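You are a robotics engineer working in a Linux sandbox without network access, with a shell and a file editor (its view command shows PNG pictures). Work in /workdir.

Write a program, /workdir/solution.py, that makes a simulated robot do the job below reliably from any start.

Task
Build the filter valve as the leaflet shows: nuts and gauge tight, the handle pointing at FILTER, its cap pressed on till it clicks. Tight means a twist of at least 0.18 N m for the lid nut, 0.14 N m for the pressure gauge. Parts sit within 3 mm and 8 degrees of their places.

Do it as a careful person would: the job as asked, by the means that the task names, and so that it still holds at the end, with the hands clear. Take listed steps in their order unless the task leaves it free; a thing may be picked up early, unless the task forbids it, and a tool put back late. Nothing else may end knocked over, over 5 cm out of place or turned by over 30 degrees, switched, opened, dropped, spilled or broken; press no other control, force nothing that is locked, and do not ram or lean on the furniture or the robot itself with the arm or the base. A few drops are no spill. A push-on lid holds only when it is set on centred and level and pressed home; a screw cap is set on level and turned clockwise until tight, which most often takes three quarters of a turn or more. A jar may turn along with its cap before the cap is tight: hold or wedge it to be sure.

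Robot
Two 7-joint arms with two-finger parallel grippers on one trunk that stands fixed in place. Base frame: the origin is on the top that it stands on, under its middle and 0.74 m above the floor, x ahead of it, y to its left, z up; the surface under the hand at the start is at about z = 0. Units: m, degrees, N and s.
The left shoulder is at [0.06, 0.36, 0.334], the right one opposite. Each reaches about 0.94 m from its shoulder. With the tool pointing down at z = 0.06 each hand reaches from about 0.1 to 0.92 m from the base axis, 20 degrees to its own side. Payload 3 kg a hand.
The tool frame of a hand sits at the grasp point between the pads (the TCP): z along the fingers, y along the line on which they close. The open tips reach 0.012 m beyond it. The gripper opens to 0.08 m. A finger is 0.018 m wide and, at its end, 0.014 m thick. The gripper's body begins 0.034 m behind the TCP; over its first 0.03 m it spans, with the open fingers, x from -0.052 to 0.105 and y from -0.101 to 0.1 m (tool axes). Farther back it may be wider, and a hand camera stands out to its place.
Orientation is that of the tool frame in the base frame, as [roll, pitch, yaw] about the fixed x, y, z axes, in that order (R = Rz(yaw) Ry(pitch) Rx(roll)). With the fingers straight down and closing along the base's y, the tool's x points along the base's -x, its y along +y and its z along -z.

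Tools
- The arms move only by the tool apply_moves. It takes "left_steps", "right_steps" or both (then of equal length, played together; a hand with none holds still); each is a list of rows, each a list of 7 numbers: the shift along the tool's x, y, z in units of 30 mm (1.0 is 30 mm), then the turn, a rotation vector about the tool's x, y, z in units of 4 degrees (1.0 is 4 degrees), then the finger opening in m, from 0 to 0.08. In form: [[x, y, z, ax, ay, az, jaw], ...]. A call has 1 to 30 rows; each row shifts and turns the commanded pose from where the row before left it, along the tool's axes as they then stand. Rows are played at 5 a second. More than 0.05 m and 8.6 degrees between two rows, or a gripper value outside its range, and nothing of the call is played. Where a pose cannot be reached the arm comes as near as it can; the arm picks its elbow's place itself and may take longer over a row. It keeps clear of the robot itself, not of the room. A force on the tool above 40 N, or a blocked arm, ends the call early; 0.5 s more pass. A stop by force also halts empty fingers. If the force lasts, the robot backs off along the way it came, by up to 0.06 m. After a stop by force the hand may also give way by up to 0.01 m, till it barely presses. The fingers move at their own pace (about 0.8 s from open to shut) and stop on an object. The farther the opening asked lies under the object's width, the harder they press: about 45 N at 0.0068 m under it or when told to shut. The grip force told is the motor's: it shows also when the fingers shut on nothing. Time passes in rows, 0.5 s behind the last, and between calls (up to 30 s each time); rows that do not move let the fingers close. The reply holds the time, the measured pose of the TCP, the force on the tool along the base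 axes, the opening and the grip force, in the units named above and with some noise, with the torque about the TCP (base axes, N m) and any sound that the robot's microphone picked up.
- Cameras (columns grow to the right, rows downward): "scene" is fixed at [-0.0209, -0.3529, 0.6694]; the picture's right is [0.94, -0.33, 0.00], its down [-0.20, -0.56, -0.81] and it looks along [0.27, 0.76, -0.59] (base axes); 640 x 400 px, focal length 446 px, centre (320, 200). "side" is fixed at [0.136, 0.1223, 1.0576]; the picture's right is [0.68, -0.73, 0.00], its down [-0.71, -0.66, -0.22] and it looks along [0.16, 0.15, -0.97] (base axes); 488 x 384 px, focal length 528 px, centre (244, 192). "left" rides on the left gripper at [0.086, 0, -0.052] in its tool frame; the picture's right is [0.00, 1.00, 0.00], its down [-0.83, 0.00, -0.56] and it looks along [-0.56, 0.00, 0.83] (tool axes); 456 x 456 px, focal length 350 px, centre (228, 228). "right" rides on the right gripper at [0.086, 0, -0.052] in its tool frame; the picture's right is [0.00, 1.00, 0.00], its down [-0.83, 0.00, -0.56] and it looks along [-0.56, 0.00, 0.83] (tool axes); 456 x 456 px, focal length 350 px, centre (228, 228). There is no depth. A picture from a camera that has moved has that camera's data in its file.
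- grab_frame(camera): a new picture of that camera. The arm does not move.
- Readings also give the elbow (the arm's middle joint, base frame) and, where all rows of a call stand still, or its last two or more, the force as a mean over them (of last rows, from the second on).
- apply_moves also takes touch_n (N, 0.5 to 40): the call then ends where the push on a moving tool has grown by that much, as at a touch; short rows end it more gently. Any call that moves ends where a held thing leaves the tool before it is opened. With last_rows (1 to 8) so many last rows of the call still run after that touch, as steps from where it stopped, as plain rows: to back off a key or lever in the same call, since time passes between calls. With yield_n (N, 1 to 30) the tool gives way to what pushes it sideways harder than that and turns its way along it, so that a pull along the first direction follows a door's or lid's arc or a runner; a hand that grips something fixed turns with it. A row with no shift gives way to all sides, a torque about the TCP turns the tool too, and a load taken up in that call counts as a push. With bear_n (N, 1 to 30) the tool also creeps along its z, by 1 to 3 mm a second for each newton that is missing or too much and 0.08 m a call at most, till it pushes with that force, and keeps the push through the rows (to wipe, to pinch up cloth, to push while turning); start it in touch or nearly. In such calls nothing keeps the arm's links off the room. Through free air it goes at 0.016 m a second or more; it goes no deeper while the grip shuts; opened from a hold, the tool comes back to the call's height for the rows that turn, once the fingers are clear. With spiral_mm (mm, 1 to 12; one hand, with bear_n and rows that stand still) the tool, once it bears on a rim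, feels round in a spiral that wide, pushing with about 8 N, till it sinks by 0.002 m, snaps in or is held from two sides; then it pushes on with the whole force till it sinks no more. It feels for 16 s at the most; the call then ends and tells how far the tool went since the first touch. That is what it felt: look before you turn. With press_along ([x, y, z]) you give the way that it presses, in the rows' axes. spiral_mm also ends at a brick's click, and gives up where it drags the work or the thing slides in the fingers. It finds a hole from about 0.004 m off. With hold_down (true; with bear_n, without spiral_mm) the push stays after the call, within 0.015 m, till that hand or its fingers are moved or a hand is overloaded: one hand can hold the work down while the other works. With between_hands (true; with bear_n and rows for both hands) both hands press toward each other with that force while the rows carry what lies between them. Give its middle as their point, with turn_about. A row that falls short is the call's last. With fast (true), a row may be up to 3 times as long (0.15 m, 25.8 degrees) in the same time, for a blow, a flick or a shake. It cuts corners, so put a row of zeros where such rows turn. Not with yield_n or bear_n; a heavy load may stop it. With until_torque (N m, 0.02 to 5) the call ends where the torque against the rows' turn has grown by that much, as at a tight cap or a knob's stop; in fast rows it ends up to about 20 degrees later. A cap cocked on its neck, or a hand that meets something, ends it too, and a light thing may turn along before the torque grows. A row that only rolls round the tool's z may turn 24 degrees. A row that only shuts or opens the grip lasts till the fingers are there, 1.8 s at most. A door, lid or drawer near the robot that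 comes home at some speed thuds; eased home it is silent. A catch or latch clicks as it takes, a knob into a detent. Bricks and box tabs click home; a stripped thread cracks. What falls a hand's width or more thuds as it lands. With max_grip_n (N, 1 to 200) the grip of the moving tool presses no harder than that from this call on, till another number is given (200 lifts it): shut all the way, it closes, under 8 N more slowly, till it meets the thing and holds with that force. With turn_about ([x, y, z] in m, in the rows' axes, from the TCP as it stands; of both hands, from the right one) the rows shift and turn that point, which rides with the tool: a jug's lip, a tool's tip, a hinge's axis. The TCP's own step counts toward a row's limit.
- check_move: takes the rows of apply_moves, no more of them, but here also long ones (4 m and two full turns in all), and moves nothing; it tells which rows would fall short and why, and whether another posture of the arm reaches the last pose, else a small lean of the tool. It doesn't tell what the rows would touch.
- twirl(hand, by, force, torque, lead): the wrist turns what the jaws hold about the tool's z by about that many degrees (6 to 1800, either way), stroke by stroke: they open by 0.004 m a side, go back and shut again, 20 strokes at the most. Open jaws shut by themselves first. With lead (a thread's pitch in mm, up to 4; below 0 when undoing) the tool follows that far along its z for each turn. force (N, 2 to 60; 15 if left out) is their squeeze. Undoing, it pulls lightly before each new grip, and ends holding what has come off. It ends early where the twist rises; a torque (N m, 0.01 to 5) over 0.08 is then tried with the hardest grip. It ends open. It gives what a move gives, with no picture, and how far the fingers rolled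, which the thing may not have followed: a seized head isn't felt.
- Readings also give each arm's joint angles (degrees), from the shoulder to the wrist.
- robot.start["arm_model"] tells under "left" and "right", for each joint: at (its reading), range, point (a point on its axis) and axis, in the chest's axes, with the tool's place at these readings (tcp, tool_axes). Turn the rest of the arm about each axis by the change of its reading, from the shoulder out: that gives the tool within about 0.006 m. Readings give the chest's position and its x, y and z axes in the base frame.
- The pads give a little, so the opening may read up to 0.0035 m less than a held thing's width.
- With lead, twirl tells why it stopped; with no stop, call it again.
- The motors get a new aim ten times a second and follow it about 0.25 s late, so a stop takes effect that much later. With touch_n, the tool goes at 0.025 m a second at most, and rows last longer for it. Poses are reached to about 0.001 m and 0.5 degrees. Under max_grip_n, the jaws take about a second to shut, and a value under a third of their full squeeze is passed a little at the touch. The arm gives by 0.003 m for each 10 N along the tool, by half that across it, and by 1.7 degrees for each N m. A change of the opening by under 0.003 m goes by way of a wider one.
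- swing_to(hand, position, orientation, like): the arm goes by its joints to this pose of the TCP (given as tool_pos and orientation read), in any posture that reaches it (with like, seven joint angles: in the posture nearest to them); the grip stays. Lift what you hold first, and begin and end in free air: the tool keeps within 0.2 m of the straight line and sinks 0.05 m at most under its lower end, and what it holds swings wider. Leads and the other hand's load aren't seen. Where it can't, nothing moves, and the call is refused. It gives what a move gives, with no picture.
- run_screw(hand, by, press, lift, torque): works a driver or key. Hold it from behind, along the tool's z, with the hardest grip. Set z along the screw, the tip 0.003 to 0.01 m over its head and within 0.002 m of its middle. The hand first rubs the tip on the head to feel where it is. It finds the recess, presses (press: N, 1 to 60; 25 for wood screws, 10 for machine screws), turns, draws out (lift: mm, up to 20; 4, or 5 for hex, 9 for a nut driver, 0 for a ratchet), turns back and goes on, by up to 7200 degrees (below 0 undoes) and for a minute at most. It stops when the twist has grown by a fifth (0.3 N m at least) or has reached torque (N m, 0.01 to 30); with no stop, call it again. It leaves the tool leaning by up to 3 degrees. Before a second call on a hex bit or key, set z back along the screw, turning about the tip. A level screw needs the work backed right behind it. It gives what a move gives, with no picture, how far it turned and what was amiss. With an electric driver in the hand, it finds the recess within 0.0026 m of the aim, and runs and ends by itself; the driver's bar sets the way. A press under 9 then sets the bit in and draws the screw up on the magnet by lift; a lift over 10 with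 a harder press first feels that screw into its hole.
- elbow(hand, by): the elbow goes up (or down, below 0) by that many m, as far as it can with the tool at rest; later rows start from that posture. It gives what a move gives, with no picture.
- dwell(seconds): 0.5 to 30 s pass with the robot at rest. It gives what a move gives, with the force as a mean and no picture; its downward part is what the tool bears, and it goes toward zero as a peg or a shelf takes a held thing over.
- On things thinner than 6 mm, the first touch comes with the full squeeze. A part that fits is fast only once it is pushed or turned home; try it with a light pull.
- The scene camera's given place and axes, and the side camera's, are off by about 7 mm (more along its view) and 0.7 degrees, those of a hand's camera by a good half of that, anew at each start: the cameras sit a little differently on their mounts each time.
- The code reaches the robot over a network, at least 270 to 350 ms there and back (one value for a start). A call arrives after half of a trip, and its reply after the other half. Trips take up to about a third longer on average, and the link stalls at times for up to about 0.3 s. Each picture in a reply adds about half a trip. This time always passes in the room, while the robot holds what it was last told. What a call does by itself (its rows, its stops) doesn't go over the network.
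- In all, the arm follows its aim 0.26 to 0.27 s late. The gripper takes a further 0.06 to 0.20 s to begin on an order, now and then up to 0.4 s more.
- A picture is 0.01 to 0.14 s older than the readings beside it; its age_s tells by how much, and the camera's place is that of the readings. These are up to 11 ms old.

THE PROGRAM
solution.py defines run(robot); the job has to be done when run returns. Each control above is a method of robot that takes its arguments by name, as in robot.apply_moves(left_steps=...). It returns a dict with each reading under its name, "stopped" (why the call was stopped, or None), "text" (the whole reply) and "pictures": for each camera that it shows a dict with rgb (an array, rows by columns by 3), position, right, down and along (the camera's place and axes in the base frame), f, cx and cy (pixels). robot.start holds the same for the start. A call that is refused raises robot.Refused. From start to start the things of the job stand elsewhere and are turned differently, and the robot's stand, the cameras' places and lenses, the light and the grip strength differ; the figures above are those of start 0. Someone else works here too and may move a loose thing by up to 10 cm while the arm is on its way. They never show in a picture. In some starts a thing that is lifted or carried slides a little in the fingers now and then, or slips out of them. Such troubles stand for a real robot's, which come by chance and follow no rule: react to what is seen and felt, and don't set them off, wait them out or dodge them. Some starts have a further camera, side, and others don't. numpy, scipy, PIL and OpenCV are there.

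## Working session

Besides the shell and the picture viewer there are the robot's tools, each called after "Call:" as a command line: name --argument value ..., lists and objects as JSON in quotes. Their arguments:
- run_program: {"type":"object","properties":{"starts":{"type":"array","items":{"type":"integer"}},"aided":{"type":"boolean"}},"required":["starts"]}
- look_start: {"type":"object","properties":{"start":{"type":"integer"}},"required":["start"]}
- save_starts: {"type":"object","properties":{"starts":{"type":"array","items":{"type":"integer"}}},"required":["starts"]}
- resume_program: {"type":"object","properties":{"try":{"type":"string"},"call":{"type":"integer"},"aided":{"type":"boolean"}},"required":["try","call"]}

Start 0 reads:
clock: 0.0
left_tool_pos: [0.4578, 0.484, 0.3674]
left_orientation: [180.0, 0.0, 180.0]
left_ft_force: [-0.1, -0.4, 0.3]
left_moment: [0.01, 0.0, 0.0]
left_finger_gap: 0.08
left_gripper_force: 0.1
left_joint angles: [-16.2, -24.5, -1.0, 138.6, -0.4, 65.9, -17.0]
left_elbow: [0.0075, 0.3461, 0.6558]
right_tool_pos: [0.558, 0.0451, 0.2957]
right_orientation: [-180.0, 0.0, 179.9]
right_ft_force: [0.3, 0.3, 0.1]
right_moment: [0.02, 0.02, 0.02]
right_finger_gap: 0.0801
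right_gripper_force: 0.0
right_joint angles: [35.5, 18.0, 4.1, 99.8, -1.4, 62.2, 40.1]
right_elbow: [0.1986, -0.2524, 0.6093]
chest position: [0.0, 0.0, 0.3341]
chest axes: [[1.0, -0.0004, 0.0], [0.0004, 1.0, 0.0], [0.0, 0.0, 1.0]]
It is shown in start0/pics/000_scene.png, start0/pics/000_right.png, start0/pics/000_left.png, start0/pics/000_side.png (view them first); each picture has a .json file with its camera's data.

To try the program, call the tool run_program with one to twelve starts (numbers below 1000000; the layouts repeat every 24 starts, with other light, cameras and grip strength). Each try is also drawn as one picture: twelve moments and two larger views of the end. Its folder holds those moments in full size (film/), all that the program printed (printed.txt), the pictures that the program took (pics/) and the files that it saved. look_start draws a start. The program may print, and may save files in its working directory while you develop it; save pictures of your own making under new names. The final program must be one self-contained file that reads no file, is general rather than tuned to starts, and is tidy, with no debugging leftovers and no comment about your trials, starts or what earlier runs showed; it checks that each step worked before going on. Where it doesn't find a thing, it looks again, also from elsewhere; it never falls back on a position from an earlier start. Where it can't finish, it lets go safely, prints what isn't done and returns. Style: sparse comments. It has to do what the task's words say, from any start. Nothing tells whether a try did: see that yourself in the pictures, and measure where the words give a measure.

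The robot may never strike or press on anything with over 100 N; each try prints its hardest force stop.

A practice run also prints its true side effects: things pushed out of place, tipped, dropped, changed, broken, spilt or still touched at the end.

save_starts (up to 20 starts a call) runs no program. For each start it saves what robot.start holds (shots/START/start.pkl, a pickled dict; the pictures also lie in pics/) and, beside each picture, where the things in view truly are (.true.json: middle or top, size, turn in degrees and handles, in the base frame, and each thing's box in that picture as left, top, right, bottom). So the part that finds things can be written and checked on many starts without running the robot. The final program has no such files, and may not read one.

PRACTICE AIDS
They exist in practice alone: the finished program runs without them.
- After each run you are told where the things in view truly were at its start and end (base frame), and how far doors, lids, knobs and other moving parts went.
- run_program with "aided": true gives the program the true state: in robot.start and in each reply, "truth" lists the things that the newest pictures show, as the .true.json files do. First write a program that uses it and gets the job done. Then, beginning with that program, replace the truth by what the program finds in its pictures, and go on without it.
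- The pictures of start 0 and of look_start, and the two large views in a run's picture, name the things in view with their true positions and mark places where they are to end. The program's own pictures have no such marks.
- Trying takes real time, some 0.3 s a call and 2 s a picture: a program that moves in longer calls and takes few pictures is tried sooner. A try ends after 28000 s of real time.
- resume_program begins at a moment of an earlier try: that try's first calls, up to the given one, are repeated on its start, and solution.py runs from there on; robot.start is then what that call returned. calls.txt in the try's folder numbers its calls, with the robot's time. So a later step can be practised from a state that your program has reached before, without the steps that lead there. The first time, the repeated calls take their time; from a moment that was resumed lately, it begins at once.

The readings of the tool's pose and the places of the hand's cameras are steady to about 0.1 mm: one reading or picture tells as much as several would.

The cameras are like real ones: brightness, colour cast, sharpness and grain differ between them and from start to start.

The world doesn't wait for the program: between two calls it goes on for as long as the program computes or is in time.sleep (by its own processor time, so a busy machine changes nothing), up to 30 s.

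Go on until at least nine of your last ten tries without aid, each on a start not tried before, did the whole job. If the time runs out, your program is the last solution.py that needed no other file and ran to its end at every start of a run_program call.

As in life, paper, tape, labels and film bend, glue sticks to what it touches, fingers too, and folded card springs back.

```bash
cd /workdir; ls -laR . | head -50; cat start0/pics/*.json; nproc; free -g; python3 -V; python3 -c "import cv2, scipy, numpy; print(cv2.__version__, scipy.__version__, numpy.__version__)"
```

```text
.:
total 16
drwxr-xr-x  4 agent agent 4096 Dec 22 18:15 .
drwxr-xr-x 22 root  root  4096 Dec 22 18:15 ..
drwxr-xr-x  2 agent agent 4096 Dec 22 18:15 pics
drwxr-xr-x  3 agent agent 4096 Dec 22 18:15 start0

./pics:
total 8
drwxr-xr-x 2 agent agent 4096 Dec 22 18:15 .
drwxr-xr-x 4 agent agent 4096 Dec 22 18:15 ..

./start0:
total 12
drwxr-xr-x 3 agent agent 4096 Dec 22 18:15 .
drwxr-xr-x 4 agent agent 4096 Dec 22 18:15 ..
drwxr-xr-x 2 agent agent 4096 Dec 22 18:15 pics

./start0/pics:
total 1164
drwxr-xr-x 2 agent agent   4096 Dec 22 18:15 .
drwxr-xr-x 3 agent agent   4096 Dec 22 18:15 ..
-rw-r--r-- 1 agent agent    195 Jan  1  1970 000_left.json
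-rw-r--r-- 1 agent agent 286236 Jan  1  1970 000_left.png
-rw-r--r-- 1 agent agent    196 Jan  1  1970 000_right.json
-rw-r--r-- 1 agent agent 215055 Jan  1  1970 000_right.png
-rw-r--r-- 1 agent agent    200 Jan  1  1970 000_scene.json
-rw-r--r-- 1 agent agent 372965 Jan  1  1970 000_scene.png
-rw-r--r-- 1 agent agent    194 Jan  1  1970 000_side.json
-rw-r--r-- 1 agent agent 284149 Jan  1  1970 000_side.png
{"position": [0.3717, 0.4839, 0.4198], "right": [0.0007, 1.0, -0.0002], "down": [0.8271, -0.0004, 0.562], "along": [0.562, -0.0005, -0.8271], "f": 350.2, "cx": 228.0, "cy": 228.0, "age_s": 0.053}{"position": [0.4717, 0.0456, 0.3473], "right": [0.0008, 1.0, 0.0003], "down": [0.8273, -0.0008, 0.5616], "along": [0.5616, -0.0002, -0.8273], "f": 350.2, "cx": 228.0, "cy": 228.0, "age_s": 0.053}{"position": [-0.0209, -0.3529, 0.6694], "right": [0.9437, -0.3308, 0.0], "down": [-0.1954, -0.5576, -0.8068], "along": [0.2669, 0.7614, -0.5908], "f": 445.9, "cx": 320.0, "cy": 200.0, "age_s": 0.045}{"position": [0.136, 0.1223, 1.0576], "right": [0.6807, -0.7326, 0.0], "down": [-0.7142, -0.6637, -0.2223], "along": [0.1629, 0.1513, -0.975], "f": 527.5, "cx": 244.0, "cy": 192.0, "age_s": 0.1}2
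               total        used        free      shared  buff/cache   available
Mem:               3           0           3           0           0           3
Swap:              0           0           0
Python 3.13.15
4.12.0 1.16.1 2.3.5
```

View /workdir/start0/pics/000_scene.png

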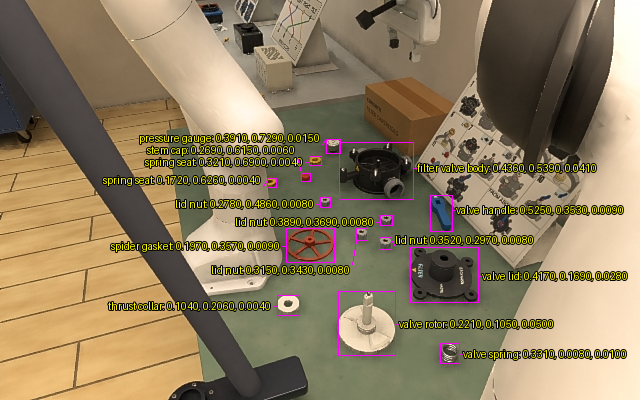

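View /workdir/start0/pics/000_right.png

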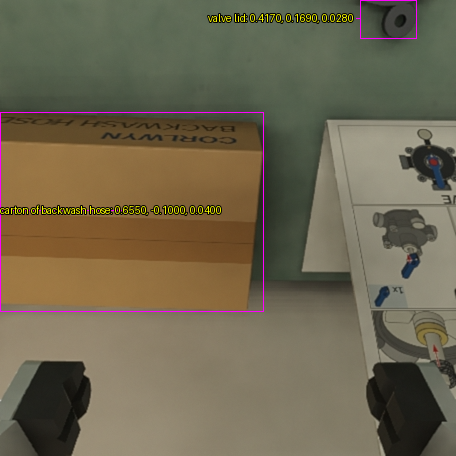

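View /workdir/start0/pics/000_left.png

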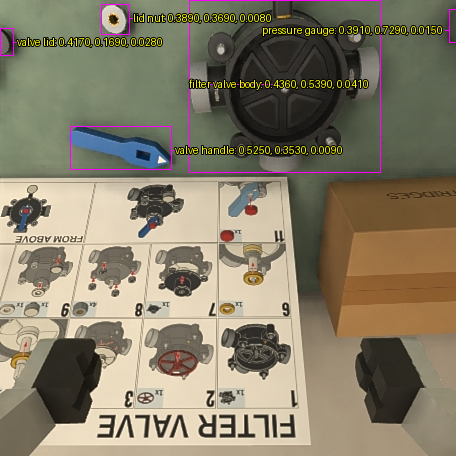

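View /workdir/start0/pics/000_side.png

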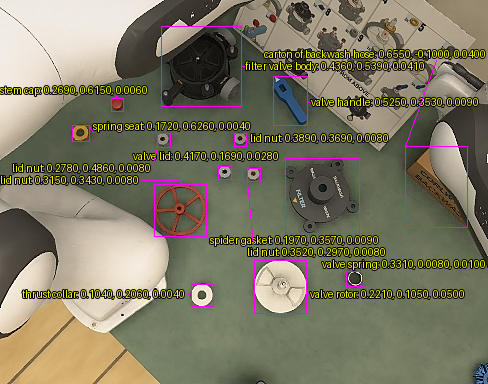

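Call:
save_starts --starts '[0,1,2,3,4,5,6,7,8,9,10,11,12,13,14,15,16,17,18,19]'

```text
shots/0: start.pkl, pics/000_scene.true.json, pics/000_right.true.json, pics/000_left.true.json, pics/000_side.true.json
shots/1: start.pkl, pics/000_scene.true.json, pics/000_right.true.json, pics/000_left.true.json, pics/000_side.true.json
shots/2: start.pkl, pics/000_scene.true.json, pics/000_right.true.json, pics/000_left.true.json, pics/000_side.true.json
shots/3: start.pkl, pics/000_scene.true.json, pics/000_right.true.json, pics/000_left.true.json, pics/000_side.true.json
shots/4: start.pkl, pics/000_scene.true.json, pics/000_right.true.json, pics/000_left.true.json, pics/000_side.true.json
shots/5: start.pkl, pics/000_scene.true.json, pics/000_right.true.json, pics/000_left.true.json, pics/000_side.true.json
shots/6: start.pkl, pics/000_scene.true.json, pics/000_right.true.json, pics/000_left.true.json, pics/000_side.true.json
shots/7: start.pkl, pics/000_scene.true.json, pics/000_right.true.json, pics/000_left.true.json, pics/000_side.true.json
shots/8: start.pkl, pics/000_scene.true.json, pics/000_right.true.json, pics/000_left.true.json, pics/000_side.true.json
shots/9: start.pkl, pics/000_scene.true.json, pics/000_right.true.json, pics/000_left.true.json, pics/000_side.true.json
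shots/10: start.pkl, pics/000_scene.true.json, pics/000_right.true.json, pics/000_left.true.json, pics/000_side.true.json
shots/11: start.pkl, pics/000_scene.true.json, pics/000_right.true.json, pics/000_left.true.json, pics/000_side.true.json
shots/12: start.pkl, pics/000_scene.true.json, pics/000_right.true.json, pics/000_left.true.json, pics/000_side.true.json
shots/13: start.pkl, pics/000_scene.true.json, pics/000_right.true.json, pics/000_left.true.json, pics/000_side.true.json
shots/14: start.pkl, pics/000_scene.true.json, pics/000_right.true.json, pics/000_left.true.json, pics/000_side.true.json
shots/15: start.pkl, pics/000_scene.true.json, pics/000_right.true.json, pics/000_left.true.json, pics/000_side.true.json
shots/16: start.pkl, pics/000_scene.true.json, pics/000_right.true.json, pics/000_left.true.json, pics/000_side.true.json
shots/17: start.pkl, pics/000_scene.true.json, pics/000_right.true.json, pics/000_left.true.json, pics/000_side.true.json
shots/18: start.pkl, pics/000_scene.true.json, pics/000_right.true.json, pics/000_left.true.json, pics/000_side.true.json
shots/19: start.pkl, pics/000_scene.true.json, pics/000_right.true.json, pics/000_left.true.json, pics/000_side.true.json
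```

Call:
save_starts --starts '[20,21,22,23]'

```text
shots/20: start.pkl, pics/000_scene.true.json, pics/000_right.true.json, pics/000_left.true.json, pics/000_side.true.json
shots/21: start.pkl, pics/000_scene.true.json, pics/000_right.true.json, pics/000_left.true.json, pics/000_side.true.json
shots/22: start.pkl, pics/000_scene.true.json, pics/000_right.true.json, pics/000_left.true.json, pics/000_side.true.json
shots/23: start.pkl, pics/000_scene.true.json, pics/000_right.true.json, pics/000_left.true.json, pics/000_side.true.json
```

```bash
cd /workdir; ls shots/0 shots/0/pics; cat shots/0/pics/000_scene.true.json; echo; python3 -c "
import pickle
d=pickle.load(open('shots/0/start.pkl','rb'))
for k,v in d.items():
    if k=='pictures':
        for c,p in v.items(): print(c,{a:(b if a!='rgb' else b.shape) for a,b in p.items()})
    else: print(k,repr(v))
"; pip list 2>/dev/null
```

```text
shots/0:
pics
start.pkl

shots/0/pics:
000_left.json
000_left.png
000_left.true.json
000_right.json
000_right.png
000_right.true.json
000_scene.json
000_scene.png
000_scene.true.json
000_side.json
000_side.png
000_side.true.json
{"time_s": 0.0, "things": [{"name": "filter valve body", "centre": [0.436, 0.539, 0.041], "size": [0.188, 0.207, 0.082], "yaw": -86.0, "tilt": 0, "foot_top_z": [0.0, 0.082], "box": [339, 142, 413, 199]}, {"name": "spider gasket", "centre": [0.197, 0.357, 0.009], "size": [0.107, 0.107, 0.017], "yaw": -171.0, "tilt": 0, "foot_top_z": [0.0, 0.017], "box": [286, 228, 334, 262]}, {"name": "valve rotor", "centre": [0.221, 0.105, 0.05], "size": [0.103, 0.101, 0.101], "yaw": 103.0, "tilt": 0, "foot_top_z": [0.0, 0.101], "box": [338, 291, 395, 355]}, {"name": "spring seat", "centre": [0.172, 0.626, 0.004], "size": [0.035, 0.033, 0.008], "yaw": 78.0, "tilt": 0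, "foot_top_z": [0.0, 0.008], "box": [267, 178, 276, 187]}, {"name": "spring seat", "centre": [0.321, 0.69, 0.004], "size": [0.035, 0.033, 0.008], "yaw": 128.0, "tilt": 0, "foot_top_z": [0.0, 0.008], "box": [309, 156, 321, 165]}, {"name": "valve spring", "centre": [0.331, 0.008, 0.01], "size": [0.03, 0.029, 0.019], "yaw": -5.0, "tilt": 0, "foot_top_z": [0.0, 0.019], "box": [440, 343, 459, 363]}, {"name": "valve lid", "centre": [0.417, 0.169, 0.028], "size": [0.144, 0.128, 0.056], "yaw": -120.0, "tilt": 0, "foot_top_z": [0.0, 0.056], "box": [410, 247, 478, 302]}, {"name": "thrust collar", "centre": [0.104, 0.206, 0.004], "size": [0.043, 0.041, 0.008], "yaw": -20.0, "tilt": 0, "foot_top_z": [0.0, 0.008], "box": [277, 295, 299, 315]}, {"name": "valve handle", "centre": [0.525, 0.353, 0.009], "size": [0.03, 0.12, 0.018], "yaw": 164.0, "tilt": 0, "foot_top_z": [0.0, 0.018], "box": [430, 195, 452, 231]}, {"name": "lid nut", "centre": [0.278, 0.486, 0.008], "size": [0.026, 0.024, 0.016], "yaw": 141.0, "tilt": 0, "foot_top_z": [0.0, 0.016], "box": [320, 197, 330, 207]}, {"name": "lid nut", "centre": [0.389, 0.369, 0.008], "size": [0.026, 0.024, 0.016], "yaw": 36.0, "tilt": 0, "foot_top_z": [0.0, 0.016], "box": [380, 215, 392, 225]}, {"name": "lid nut", "centre": [0.352, 0.297, 0.008], "size": [0.026, 0.024, 0.016], "yaw": 70.0, "tilt": 0, "foot_top_z": [0.0, 0.016], "box": [379, 237, 391, 249]}, {"name": "lid nut", "centre": [0.315, 0.343, 0.008], "size": [0.026, 0.024, 0.016], "yaw": 92.0, "tilt": 0, "foot_top_z": [0.0, 0.016], "box": [356, 228, 367, 240]}, {"name": "stem cap", "centre": [0.269, 0.615, 0.006], "size": [0.025, 0.025, 0.012], "yaw": -45.0, "tilt": 0, "foot_top_z": [0.0, 0.012], "box": [301, 173, 310, 181]}, {"name": "pressure gauge", "centre": [0.391, 0.729, 0.015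], "size": [0.042, 0.042, 0.03], "yaw": 167.0, "tilt": 0, "foot_top_z": [0.0, 0.03], "box": [326, 139, 340, 153]}, {"name": "carton of backwash hose", "centre": [0.655, -0.1, 0.04], "size": [0.34, 0.18, 0.08], "yaw": -92.0, "tilt": 0, "foot_top_z": [0.0, 0.08]}]}
stopped None
text 'clock: 0.0\nleft_tool_pos: [0.4578, 0.484, 0.3674]\nleft_orientation: [180.0, 0.0, 180.0]\nleft_ft_force: [-0.1, -0.4, 0.3]\nleft_moment: [0.01, 0.0, 0.0]\nleft_finger_gap: 0.08\nleft_gripper_force: 0.1\nleft_joint angles: [-16.2, -24.5, -1.0, 138.6, -0.4, 65.9, -17.0]\nleft_elbow: [0.0075, 0.3461, 0.6558]\nright_tool_pos: [0.558, 0.0451, 0.2957]\nright_orientation: [-180.0, 0.0, 179.9]\nright_ft_force: [0.3, 0.3, 0.1]\nright_moment: [0.02, 0.02, 0.02]\nright_finger_gap: 0.0801\nright_gripper_force: 0.0\nright_joint angles: [35.5, 18.0, 4.1, 99.8, -1.4, 62.2, 40.1]\nright_elbow: [0.1986, -0.2524, 0.6093]\nchest position: [0.0, 0.0, 0.3341]\nchest axes: [[1.0, -0.0004, 0.0], [0.0004, 1.0, 0.0], [0.0, 0.0, 1.0]]'
clock 0.0
left_tool_pos [0.4578, 0.484, 0.3674]
left_orientation [180.0, 0.0, 180.0]
left_ft_force [-0.1, -0.4, 0.3]
left_moment [0.01, 0.0, 0.0]
left_finger_gap 0.08
left_gripper_force 0.1
left_joint angles [-16.2, -24.5, -1.0, 138.6, -0.4, 65.9, -17.0]
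left_elbow [0.0075, 0.3461, 0.6558]
right_tool_pos [0.558, 0.0451, 0.2957]
right_orientation [-180.0, 0.0, 179.9]
right_ft_force [0.3, 0.3, 0.1]
right_moment [0.02, 0.02, 0.02]
right_finger_gap 0.0801
right_gripper_force 0.0
right_joint angles [35.5, 18.0, 4.1, 99.8, -1.4, 62.2, 40.1]
right_elbow [0.1986, -0.2524, 0.6093]
chest position [0.0, 0.0, 0.3341]
chest axes [[1.0, -0.0004, 0.0], [0.0004, 1.0, 0.0], [0.0, 0.0, 1.0]]
scene {'position': array([-0.0209, -0.3529,  0.6694]), 'right': array([ 0.9437, -0.3308,  0.    ]), 'down': array([-0.1954, -0.5576, -0.8068]), 'along': array([ 0.2669,  0.7614, -0.5908]), 'f': 445.9, 'cx': 320.0, 'cy': 200.0, 'age_s': 0.045, 'rgb': (400, 640, 3)}
right {'position': array([0.4717, 0.0456, 0.3473]), 'right': array([8.e-04, 1.e+00, 3.e-04]), 'down': array([ 8.273e-01, -8.000e-04,  5.616e-01]), 'along': array([ 5.616e-01, -2.000e-04, -8.273e-01]), 'f': 350.2, 'cx': 228.0, 'cy': 228.0, 'age_s': 0.053, 'rgb': (456, 456, 3)}
left {'position': array([0.3717, 0.4839, 0.4198]), 'right': array([ 7.e-04,  1.e+00, -2.e-04]), 'down': array([ 8.271e-01, -4.000e-04,  5.620e-01]), 'along': array([ 5.620e-01, -5.000e-04, -8.271e-01]), 'f': 350.2, 'cx': 228.0, 'cy': 228.0, 'age_s': 0.053, 'rgb': (456, 456, 3)}
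side {'position': array([0.136 , 0.1223, 1.0576]), 'right': array([ 0.6807, -0.7326,  0.    ]), 'down': array([-0.7142, -0.6637, -0.2223]), 'along': array([ 0.1629,  0.1513, -0.975 ]), 'f': 527.5, 'cx': 244.0, 'cy': 192.0, 'age_s': 0.1, 'rgb': (384, 488, 3)}
arm_model {'left': {'at': [-16.23, -24.48, -1.0, 138.56, -0.45, 65.92, -16.97], 'range': [[-164.0, 164.0], [-99.0, 99.0], [-164.0, 164.0], [6.0, 174.0], [-164.0, 164.0], [-33.0, 179.0], [-209.0, 119.0]], 'point': [[0.06, 0.36, 0.0], [0.06, 0.36, 0.0], [-0.0657, 0.3234, 0.2876], [0.006, 0.3458, 0.3218], [0.3733, 0.4584, 0.2404], [0.3733, 0.4584, 0.2404], [0.4575, 0.4841, 0.1334]], 'axis': [[0.0, 0.0, -1.0], [-0.2795, 0.9601, 0.0], [0.3978, 0.1158, -0.9101], [-0.2947, 0.9556, -0.0072], [-0.8733, -0.2662, 0.4081], [-0.2916, 0.9565, -0.0001], [0.0, 0.0001, 1.0]], 'slides': [False, False, False, False, False, False, False], 'tcp': [0.4575, 0.4841, 0.0334], 'tool_axes': [[-1.0, 0.0004, 0.0], [0.0004, 1.0, -0.0001], [0.0, -0.0001, -1.0]]}, 'right': {'at': [35.46, 18.02, 4.13, 99.84, -1.45, 62.19, 40.1], 'range': [[-164.0, 164.0], [-99.0, 99.0], [-164.0, 164.0], [6.0, 174.0], [-164.0, 164.0], [-33.0, 179.0], [-209.0, 119.0]], 'point': [[0.06, -0.36, 0.0], [0.06, -0.36, 0.0], [0.1396, -0.3033, 0.3005], [0.1999, -0.253, 0.2751], [0.4906, -0.0112, 0.1688], [0.4906, -0.0112, 0.1688], [0.558, 0.0454, 0.0618]], 'axis': [[0.0, 0.0, 1.0], [-0.5802, 0.8145, 0.0], [0.252, 0.1795, 0.9509], [-0.6345, 0.7726, 0.0223], [0.6769, 0.5693, -0.4666], [-0.6437, 0.7653, 0.0], [0.0, -0.0001, -1.0]], 'slides': [False, False, False, False, False, False, False], 'tcp': [0.558, 0.0454, -0.0382], 'tool_axes': [[-1.0, 0.0005, 0.0], [0.0005, 1.0, -0.0001], [0.0, -0.0001, -1.0]]}}
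```

```bash
cd /workdir; cat > lay.py <<'E'
import pickle, json, glob, numpy as np, cv2
ims=[]
for s in range(24):
    d=pickle.load(open(f'shots/{s}/start.pkl','rb'))
    T={}
    for f in glob.glob(f'shots/{s}/pics/*.true.json'):
        for t in json.load(open(f))['things']:
            T[(t['name'],tuple(t['centre']))]=t
    print('==',s,list(d['pictures']),d['left_tool_pos'],d['right_tool_pos'],d['pictures']['scene']['position'],[ (p['rgb'].shape[:2],p['f']) for p in d['pictures'].values()], len(T))
    if s<6:
      for k,t in sorted(T.items()): print('   ',t['name'],t['centre'],t['size'],t['yaw'],t['tilt'], {a:b for a,b in t.items() if a not in ('name','centre','size','yaw','tilt','foot_top_z','box')})
    ims.append(cv2.resize(d['pictures']['scene']['rgb'][:,:,::-1],(640,400)))
for k in range(4):
    I=ims[6*k:6*k+6]
    cv2.imwrite(f'pics/m{k}.png',np.vstack([np.hstack(I[0:3]),np.hstack(I[3:6])]))
E
python3 lay.py
```

```text
== 0 ['scene', 'right', 'left', 'side'] [0.4578, 0.484, 0.3674] [0.558, 0.0451, 0.2957] [-0.0209 -0.3529  0.6694] [((400, 640), 445.9), ((456, 456), 350.2), ((456, 456), 350.2), ((384, 488), 527.5)] 16
    carton of backwash hose [0.655, -0.1, 0.04] [0.34, 0.18, 0.08] -92.0 0 {}
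    filter valve body [0.436, 0.539, 0.041] [0.188, 0.207, 0.082] -86.0 0 {}
    lid nut [0.278, 0.486, 0.008] [0.026, 0.024, 0.016] 141.0 0 {}
    lid nut [0.315, 0.343, 0.008] [0.026, 0.024, 0.016] 92.0 0 {}
    lid nut [0.352, 0.297, 0.008] [0.026, 0.024, 0.016] 70.0 0 {}
    lid nut [0.389, 0.369, 0.008] [0.026, 0.024, 0.016] 36.0 0 {}
    pressure gauge [0.391, 0.729, 0.015] [0.042, 0.042, 0.03] 167.0 0 {}
    spider gasket [0.197, 0.357, 0.009] [0.107, 0.107, 0.017] -171.0 0 {}
    spring seat [0.172, 0.626, 0.004] [0.035, 0.033, 0.008] 78.0 0 {}
    spring seat [0.321, 0.69, 0.004] [0.035, 0.033, 0.008] 128.0 0 {}
    stem cap [0.269, 0.615, 0.006] [0.025, 0.025, 0.012] -45.0 0 {}
    thrust collar [0.104, 0.206, 0.004] [0.043, 0.041, 0.008] -20.0 0 {}
    valve handle [0.525, 0.353, 0.009] [0.03, 0.12, 0.018] 164.0 0 {}
    valve lid [0.417, 0.169, 0.028] [0.144, 0.128, 0.056] -120.0 0 {}
    valve rotor [0.221, 0.105, 0.05] [0.103, 0.101, 0.101] 103.0 0 {}
    valve spring [0.331, 0.008, 0.01] [0.03, 0.029, 0.019] -5.0 0 {}
== 1 ['scene', 'right', 'left', 'side'] [0.0691, 0.7797, 0.3418] [0.5536, 0.0258, 0.2999] [0.5513 1.1596 0.6733] [((400, 640), 441.6), ((456, 456), 350.2), ((456, 456), 350.2), ((384, 488), 527.5)] 16
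    carton of backwash hose [0.605, -0.05, 0.04] [0.34, 0.18, 0.08] -92.0 0 {}
    filter valve body [0.308, 0.571, 0.041] [0.188, 0.207, 0.082] -89.0 0 {}
    lid nut [0.307, 0.393, 0.008] [0.026, 0.024, 0.016] -96.0 0 {}
    lid nut [0.385, 0.391, 0.008] [0.026, 0.024, 0.016] 165.0 0 {}
    lid nut [0.451, 0.449, 0.008] [0.026, 0.024, 0.016] -82.0 0 {}
    lid nut [0.469, 0.499, 0.008] [0.026, 0.024, 0.016] -29.0 0 {}
    pressure gauge [0.426, 0.771, 0.015] [0.042, 0.042, 0.03] -137.0 0 {}
    spider gasket [0.208, 0.39, 0.009] [0.107, 0.107, 0.017] -70.0 0 {}
    spring seat [0.065, 0.475, 0.004] [0.035, 0.033, 0.008] 63.0 0 {}
    spring seat [0.253, 0.714, 0.004] [0.035, 0.033, 0.008] -30.0 0 {}
    stem cap [0.238, 0.776, 0.006] [0.025, 0.025, 0.012] 81.0 0 {}
    thrust collar [0.106, 0.596, 0.004] [0.043, 0.041, 0.008] -129.0 0 {}
    valve handle [0.459, 0.357, 0.009] [0.03, 0.12, 0.018] 1.0 0 {}
    valve lid [0.346, 0.15, 0.028] [0.144, 0.128, 0.056] -93.0 0 {}
    valve rotor [0.151, 0.222, 0.05] [0.103, 0.101, 0.101] 158.0 0 {}
    valve spring [0.32, 0.262, 0.01] [0.03, 0.029, 0.019] -100.0 0 {}
== 2 ['scene', 'right', 'left', 'side'] [0.4948, 0.4542, 0.3353] [0.4824, -0.0521, 0.3584] [0.1137 0.6937 0.8432] [((400, 640), 515.8), ((456, 456), 350.2), ((456, 456), 350.2), ((384, 488), 511.3)] 16
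    carton of filter cartridges [0.655, 0.51, 0.06] [0.28, 0.17, 0.12] -87.0 0 {}
    filter valve body [0.356, 0.275, 0.041] [0.188, 0.207, 0.082] -87.0 0 {}
    lid nut [0.377, 0.129, 0.008] [0.026, 0.024, 0.016] 109.0 0 {}
    lid nut [0.391, 0.074, 0.008] [0.026, 0.024, 0.016] -77.0 0 {}
    lid nut [0.479, -0.034, 0.008] [0.026, 0.024, 0.016] 83.0 0 {}
    lid nut [0.485, 0.032, 0.008] [0.026, 0.024, 0.016] -89.0 0 {}
    pressure gauge [0.404, 0.495, 0.015] [0.042, 0.042, 0.03] 173.0 0 {}
    spider gasket [0.275, 0.095, 0.009] [0.107, 0.107, 0.017] -70.0 0 {}
    spring seat [0.313, 0.444, 0.004] [0.035, 0.033, 0.008] -168.0 0 {}
    spring seat [0.523, 0.288, 0.004] [0.035, 0.033, 0.008] -11.0 0 {}
    stem cap [0.169, 0.307, 0.006] [0.025, 0.025, 0.012] -151.0 0 {}
    thrust collar [0.141, 0.134, 0.004] [0.043, 0.041, 0.008] -83.0 0 {}
    valve handle [0.517, 0.152, 0.009] [0.03, 0.12, 0.018] -172.0 0 {}
    valve lid [0.431, -0.203, 0.028] [0.144, 0.128, 0.056] -7.0 0 {}
    valve rotor [0.246, -0.128, 0.05] [0.103, 0.101, 0.101] -40.0 0 {}
    valve spring [0.063, 0.123, 0.01] [0.03, 0.029, 0.019] -32.0 0 {}
== 3 ['scene', 'right', 'left', 'side'] [0.069, 0.7797, 0.3674] [0.5453, 0.0998, 0.3656] [0.494  1.0954 0.7932] [((400, 640), 481.0), ((456, 456), 350.2), ((456, 456), 350.2), ((384, 488), 416.7)] 16
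    carton of backwash hose [0.605, 0.0, 0.04] [0.34, 0.18, 0.08] -92.0 0 {}
    filter valve body [0.321, 0.62, 0.041] [0.188, 0.207, 0.082] -90.0 0 {}
    lid nut [0.32, 0.372, 0.008] [0.026, 0.024, 0.016] -76.0 0 {}
    lid nut [0.321, 0.49, 0.008] [0.026, 0.024, 0.016] 99.0 0 {}
    lid nut [0.322, 0.432, 0.008] [0.026, 0.024, 0.016] 112.0 0 {}
    lid nut [0.386, 0.477, 0.008] [0.026, 0.024, 0.016] -140.0 0 {}
    pressure gauge [0.47, 0.666, 0.015] [0.042, 0.042, 0.03] -42.0 0 {}
    spider gasket [0.216, 0.407, 0.009] [0.107, 0.107, 0.017] -63.0 0 {}
    spring seat [0.27, 0.768, 0.004] [0.035, 0.033, 0.008] -68.0 0 {}
    spring seat [0.336, 0.769, 0.004] [0.035, 0.033, 0.008] 135.0 0 {}
    stem cap [0.139, 0.706, 0.006] [0.025, 0.025, 0.012] -109.0 0 {}
    thrust collar [0.072, 0.486, 0.004] [0.043, 0.041, 0.008] -132.0 0 {}
    valve handle [0.434, 0.42, 0.009] [0.03, 0.12, 0.018] -97.0 0 {}
    valve lid [0.388, 0.21, 0.028] [0.144, 0.128, 0.056] -86.0 0 {}
    valve rotor [0.166, 0.172, 0.05] [0.103, 0.101, 0.101] -49.0 0 {}
    valve spring [0.463, 0.546, 0.01] [0.03, 0.029, 0.019] -14.0 0 {}
== 4 ['scene', 'right', 'left', 'side'] [0.0686, 0.7798, 0.2969] [0.4848, 0.0193, 0.2689] [0.4863 1.3059 1.0539] [((400, 640), 549.5), ((456, 456), 350.2), ((456, 456), 350.2), ((384, 488), 394.5)] 16
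    carton of backwash hose [0.605, 0.0, 0.04] [0.34, 0.18, 0.08] -92.0 0 {}
    filter valve body [0.321, 0.62, 0.041] [0.188, 0.207, 0.082] -90.0 0 {}
    lid nut [0.325, 0.347, 0.008] [0.026, 0.024, 0.016] -64.0 0 {}
    lid nut [0.326, 0.489, 0.008] [0.026, 0.024, 0.016] 5.0 0 {}
    lid nut [0.328, 0.422, 0.008] [0.026, 0.024, 0.016] -84.0 0 {}
    lid nut [0.381, 0.413, 0.008] [0.026, 0.024, 0.016] -102.0 0 {}
    pressure gauge [0.403, 0.761, 0.015] [0.042, 0.042, 0.03] 16.0 0 {}
    spider gasket [0.222, 0.435, 0.009] [0.107, 0.107, 0.017] -65.0 0 {}
    spring seat [0.08, 0.506, 0.004] [0.035, 0.033, 0.008] 60.0 0 {}
    spring seat [0.11, 0.635, 0.004] [0.035, 0.033, 0.008] 134.0 0 {}
    stem cap [0.163, 0.567, 0.006] [0.025, 0.025, 0.012] -99.0 0 {}
    thrust collar [0.253, 0.244, 0.004] [0.043, 0.041, 0.008] 0.0 0 {}
    valve handle [0.446, 0.437, 0.009] [0.03, 0.12, 0.018] 177.0 0 {}
    valve lid [0.388, 0.238, 0.028] [0.144, 0.128, 0.056] -11.0 0 {}
    valve rotor [0.141, 0.167, 0.05] [0.103, 0.101, 0.101] -64.0 0 {}
    valve spring [0.471, 0.532, 0.01] [0.03, 0.029, 0.019] 173.0 0 {}
== 5 ['scene', 'right', 'left', 'side'] [0.1928, 0.7584, 0.3485] [0.5787, 0.005, 0.34] [ 0.3708 -0.4377  0.7111] [((400, 640), 549.5), ((456, 456), 350.2), ((456, 456), 350.2), ((384, 488), 452.8)] 16
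    carton of backwash hose [0.655, -0.05, 0.04] [0.34, 0.18, 0.08] -92.0 0 {}
    filter valve body [0.367, 0.596, 0.041] [0.188, 0.207, 0.082] -89.0 0 {}
    lid nut [0.329, 0.297, 0.008] [0.026, 0.024, 0.016] 16.0 0 {}
    lid nut [0.376, 0.416, 0.008] [0.026, 0.024, 0.016] -126.0 0 {}
    lid nut [0.404, 0.36, 0.008] [0.026, 0.024, 0.016] -111.0 0 {}
    lid nut [0.416, 0.467, 0.008] [0.026, 0.024, 0.016] -94.0 0 {}
    pressure gauge [0.525, 0.656, 0.015] [0.042, 0.042, 0.03] 7.0 0 {}
    spider gasket [0.282, 0.383, 0.009] [0.107, 0.107, 0.017] -91.0 0 {}
    spring seat [0.115, 0.697, 0.004] [0.035, 0.033, 0.008] -6.0 0 {}
    spring seat [0.148, 0.587, 0.004] [0.035, 0.033, 0.008] 87.0 0 {}
    stem cap [0.229, 0.584, 0.006] [0.025, 0.025, 0.012] -90.0 0 {}
    thrust collar [0.203, 0.28, 0.004] [0.043, 0.041, 0.008] -63.0 0 {}
    valve handle [0.491, 0.41, 0.009] [0.03, 0.12, 0.018] -170.0 0 {}
    valve lid [0.453, 0.216, 0.028] [0.144, 0.128, 0.056] -90.0 0 {}
    valve rotor [0.243, 0.145, 0.05] [0.103, 0.101, 0.101] 169.0 0 {}
    valve spring [0.187, 0.359, 0.01] [0.03, 0.029, 0.019] -69.0 0 {}
== 6 ['scene', 'right', 'left', 'side'] [0.4386, 0.4507, 0.3675] [0.6777, -0.007, 0.2654] [ 0.5646 -0.5861  0.6962] [((400, 640), 481.7), ((456, 456), 350.2), ((456, 456), 350.2), ((384, 488), 466.4)] 16
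== 7 ['scene', 'right', 'left', 'side'] [0.3661, 0.5631, 0.3011] [0.5484, 0.0542, 0.3312] [-0.0324  1.0378  0.7546] [((400, 640), 549.5), ((456, 456), 350.2), ((456, 456), 350.2), ((384, 488), 429.4)] 16
== 8 ['scene', 'right', 'left', 'side'] [0.0691, 0.7796, 0.2623] [0.6221, 0.0438, 0.3111] [0.4652 1.2293 0.6326] [((400, 640), 476.3), ((456, 456), 350.2), ((456, 456), 350.2), ((384, 488), 396.6)] 16
== 9 ['scene', 'right', 'left', 'side'] [0.4971, 0.3588, 0.3096] [0.6411, -0.0959, 0.2808] [0.1636 0.7701 0.6759] [((400, 640), 456.6), ((456, 456), 350.2), ((456, 456), 350.2), ((384, 488), 413.9)] 16
== 10 ['scene', 'right', 'left', 'side'] [0.069, 0.7797, 0.3017] [0.5561, 0.0636, 0.356] [0.5217 1.2937 1.0869] [((400, 640), 549.5), ((456, 456), 350.2), ((456, 456), 350.2), ((384, 488), 527.5)] 16
== 11 ['scene', 'right', 'left', 'side'] [0.4196, 0.3707, 0.3585] [0.6159, -0.0423, 0.299] [0.6085 0.5835 0.8773] [((400, 640), 408.1), ((456, 456), 350.2), ((456, 456), 350.2), ((384, 488), 419.4)] 16
== 12 ['scene', 'right', 'left', 'side'] [0.5799, 0.3334, 0.2584] [0.6456, -0.1785, 0.2922] [0.3584 0.6699 0.8575] [((400, 640), 381.6), ((456, 456), 350.2), ((456, 456), 350.2), ((384, 488), 404.1)] 16
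== 13 ['scene', 'right', 'left', 'side'] [0.0687, 0.7797, 0.2813] [0.4845, 0.0266, 0.2712] [0.2537 1.0817 0.7766] [((400, 640), 431.4), ((456, 456), 350.2), ((456, 456), 350.2), ((384, 488), 381.2)] 16
== 14 ['scene', 'right', 'left', 'side'] [0.0691, 0.7797, 0.2662] [0.5143, 0.0918, 0.3027] [0.4556 0.9903 0.8867] [((400, 640), 439.0), ((456, 456), 350.2), ((456, 456), 350.2), ((384, 488), 471.2)] 16
== 15 ['scene', 'right', 'left', 'side'] [0.069, 0.7799, 0.34] [0.5535, 0.0846, 0.3487] [0.0169 1.1732 0.7932] [((400, 640), 447.1), ((456, 456), 350.2), ((456, 456), 350.2), ((384, 488), 527.5)] 16
== 16 ['scene', 'right', 'left', 'side'] [0.5057, 0.4422, 0.2746] [0.647, -0.1131, 0.2935] [ 0.5194 -0.6733  0.6461] [((400, 640), 486.0), ((456, 456), 350.2), ((456, 456), 350.2), ((384, 488), 356.2)] 16
== 17 ['scene', 'right', 'left', 'side'] [0.4078, 0.5268, 0.2845] [0.6397, 0.0246, 0.2635] [-0.1371  1.0609  0.7811] [((400, 640), 549.5), ((456, 456), 350.2), ((456, 456), 350.2), ((384, 488), 476.2)] 16
== 18 ['scene', 'right', 'left', 'side'] [0.069, 0.7798, 0.3193] [0.5253, 0.0982, 0.3481] [ 0.094  -0.1096  0.8558] [((400, 640), 418.0), ((456, 456), 350.2), ((456, 456), 350.2), ((384, 488), 479.0)] 16
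== 19 ['scene', 'right', 'left', 'side'] [0.3655, 0.5319, 0.3341] [0.602, 0.0995, 0.2755] [0.0477 1.1236 0.6502] [((400, 640), 478.0), ((456, 456), 350.2), ((456, 456), 350.2), ((384, 488), 527.5)] 16
== 20 ['scene', 'right', 'left', 'side'] [0.5626, 0.3385, 0.3486] [0.5401, -0.1474, 0.3628] [ 0.1204 -0.7231  0.6527] [((400, 640), 503.3), ((456, 456), 350.2), ((456, 456), 350.2), ((384, 488), 412.2)] 16
== 21 ['scene', 'right', 'left', 'side'] [0.069, 0.7797, 0.3671] [0.5462, 0.0102, 0.268] [0.0805 1.2896 0.7017] [((400, 640), 456.6), ((456, 456), 350.2), ((456, 456), 350.2), ((384, 488), 513.0)] 16
== 22 ['scene', 'right', 'left', 'side'] [0.069, 0.7797, 0.3558] [0.5865, 0.0347, 0.3358] [0.45   1.2172 0.7366] [((400, 640), 483.0), ((456, 456), 350.2), ((456, 456), 350.2), ((384, 488), 499.5)] 16
== 23 ['scene', 'right', 'left', 'side'] [0.5082, 0.1919, 0.3103] [0.5508, -0.2696, 0.363] [-0.1742  0.3668  0.8299] [((400, 640), 449.3), ((456, 456), 350.2), ((456, 456), 350.2), ((384, 488), 454.6)] 16
```

View /workdir/pics/m0.png

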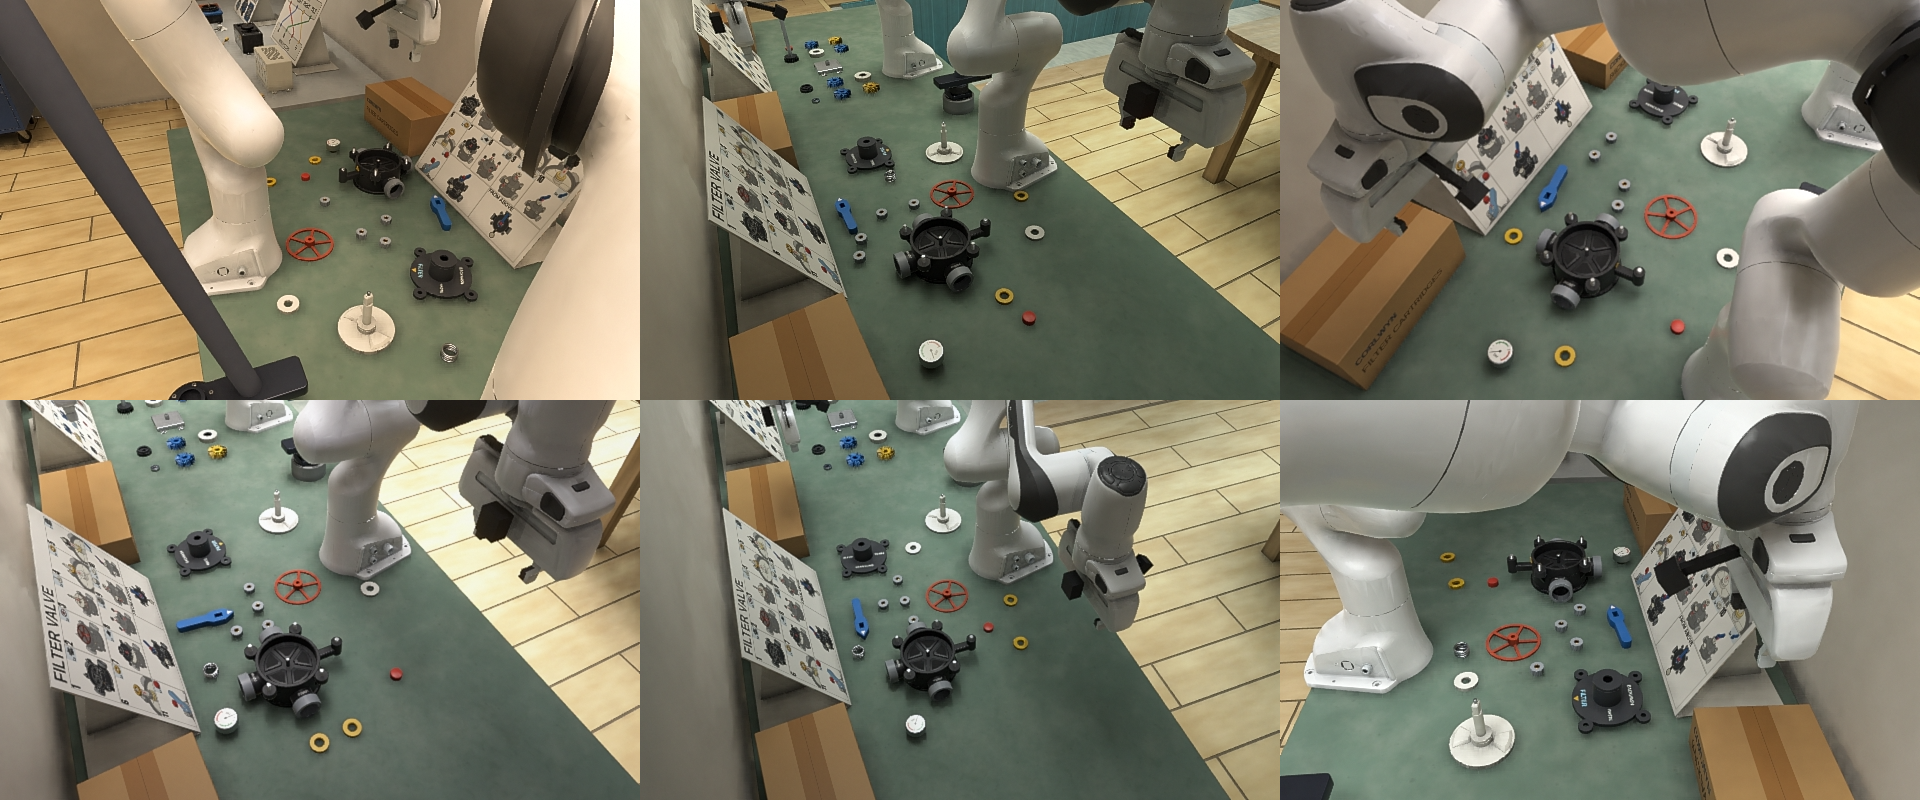

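```bash
cd /workdir; cat > lay2.py <<'E'
import pickle, json, glob, numpy as np, cv2
ims=[]
col={'filter valve body':(0,0,0),'spider gasket':(0,80,220),'valve rotor':(150,150,150),'spring seat':(0,200,220),'valve spring':(200,0,200),'valve lid':(60,60,60),'thrust collar':(180,180,120),'valve handle':(255,80,0),'lid nut':(0,140,0),'stem cap':(0,0,255),'pressure gauge':(200,150,0)}
allp={}
for s in range(24):
    d=pickle.load(open(f'shots/{s}/start.pkl','rb'))
    T={}
    for f in glob.glob(f'shots/{s}/pics/*.true.json'):
        for t in json.load(open(f))['things']:
            T[(t['name'],tuple(t['centre']))]=t
    im=np.full((250,400,3),255,np.uint8)
    def P(x,y): return (int(200-(y-0.25)*290),int(225-x*290))
    for t in T.values():
        c=t['centre'];a=np.radians(t['yaw']);R=np.array([[np.cos(a),-np.sin(a)],[np.sin(a),np.cos(a)]])
        pts=[P(*(np.array(c[:2])+R@np.array([i*t['size'][0]/2,j*t['size'][1]/2]))) for i,j in[(-1,-1),(1,-1),(1,1),(-1,1)]]
        cv2.polylines(im,[np.array(pts)],True,col.get(t['name'],(100,150,200)),1 if t['size'][0]>0.1 else 2)
        allp.setdefault(t['name'],[]).append(c[:2]+[t['yaw'],np.hypot(c[0]-.06,c[1]-.36),np.hypot(c[0]-.06,c[1]+.36)])
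    for y in(.36,-.36): cv2.circle(im,P(.06,y),20,(0,0,0),-1)
    cv2.putText(im,str(s),(5,20),0,.7,(0,0,0),2);cv2.rectangle(im,(0,0),(399,249),(0,0,0))
    ims.append(im)
cv2.imwrite('pics/lay.png',np.vstack([np.hstack(ims[4*k:4*k+4]) for k in range(6)]))
for k,v in allp.items():
    v=np.array(v);print(k,len(v),v.min(0).round(3),v.max(0).round(3))
E
python3 lay2.py
```

```text
filter valve body 24 [  0.236   0.17  -94.      0.259   0.558] [  0.436   0.678 170.      0.429   1.077]
spider gasket 24 [-1.90e-02 -1.34e-01 -1.74e+02  1.37e-01  2.39e-01] [  0.282   0.657 127.      0.5     1.018]
valve rotor 24 [ 7.70e-02 -3.45e-01 -9.70e+01  1.65e-01  1.34e-01] [  0.271   0.324 174.      0.717   0.712]
spring seat 48 [ 6.50e-02 -1.55e-01 -1.78e+02  1.15e-01  2.54e-01] [  0.523   0.87  164.      0.62    1.28 ]
valve spring 24 [ 2.80e-02 -9.80e-02 -1.27e+02  1.13e-01  2.64e-01] [  0.512   0.577 173.      0.521   1.024]
valve lid 24 [   0.346   -0.318 -120.       0.336    0.303] [  0.483   0.265 179.      0.741   0.733]
thrust collar 24 [ 6.50e-02 -8.40e-02 -1.64e+02  1.15e-01  3.15e-01] [  0.528   0.596 129.      0.589   0.957]
valve handle 24 [ 4.02e-01 -7.00e-02 -1.79e+02  3.79e-01  4.48e-01] [  0.534   0.582 179.      0.56    1.05 ]
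lid nut 96 [ 1.30e-01 -2.10e-01 -1.76e+02  1.75e-01  1.66e-01] [  0.51    0.547 179.      0.591   0.991]
stem cap 24 [ 3.70e-02 -1.23e-01 -1.72e+02  1.18e-01  2.38e-01] [  0.269   0.806 177.      0.484   1.18 ]
pressure gauge 24 [   0.374    0.162 -154.       0.331    0.622] [  0.525   0.821 173.      0.569   1.224]
carton of backwash hose 15 [  0.605  -0.1   -92.      0.653   0.627] [ 6.55e-01  5.00e-02 -9.20e+01  7.52e-01  7.23e-01]
carton of filter cartridges 5 [  0.555   0.31  -87.      0.498   0.833] [  0.655   0.51  -87.      0.614   1.054]
filter valve leaflet 4 [ 6.12e-01  7.70e-02 -9.00e+01  5.53e-01  7.45e-01] [  0.664   0.321 -89.      0.666   0.877]
```

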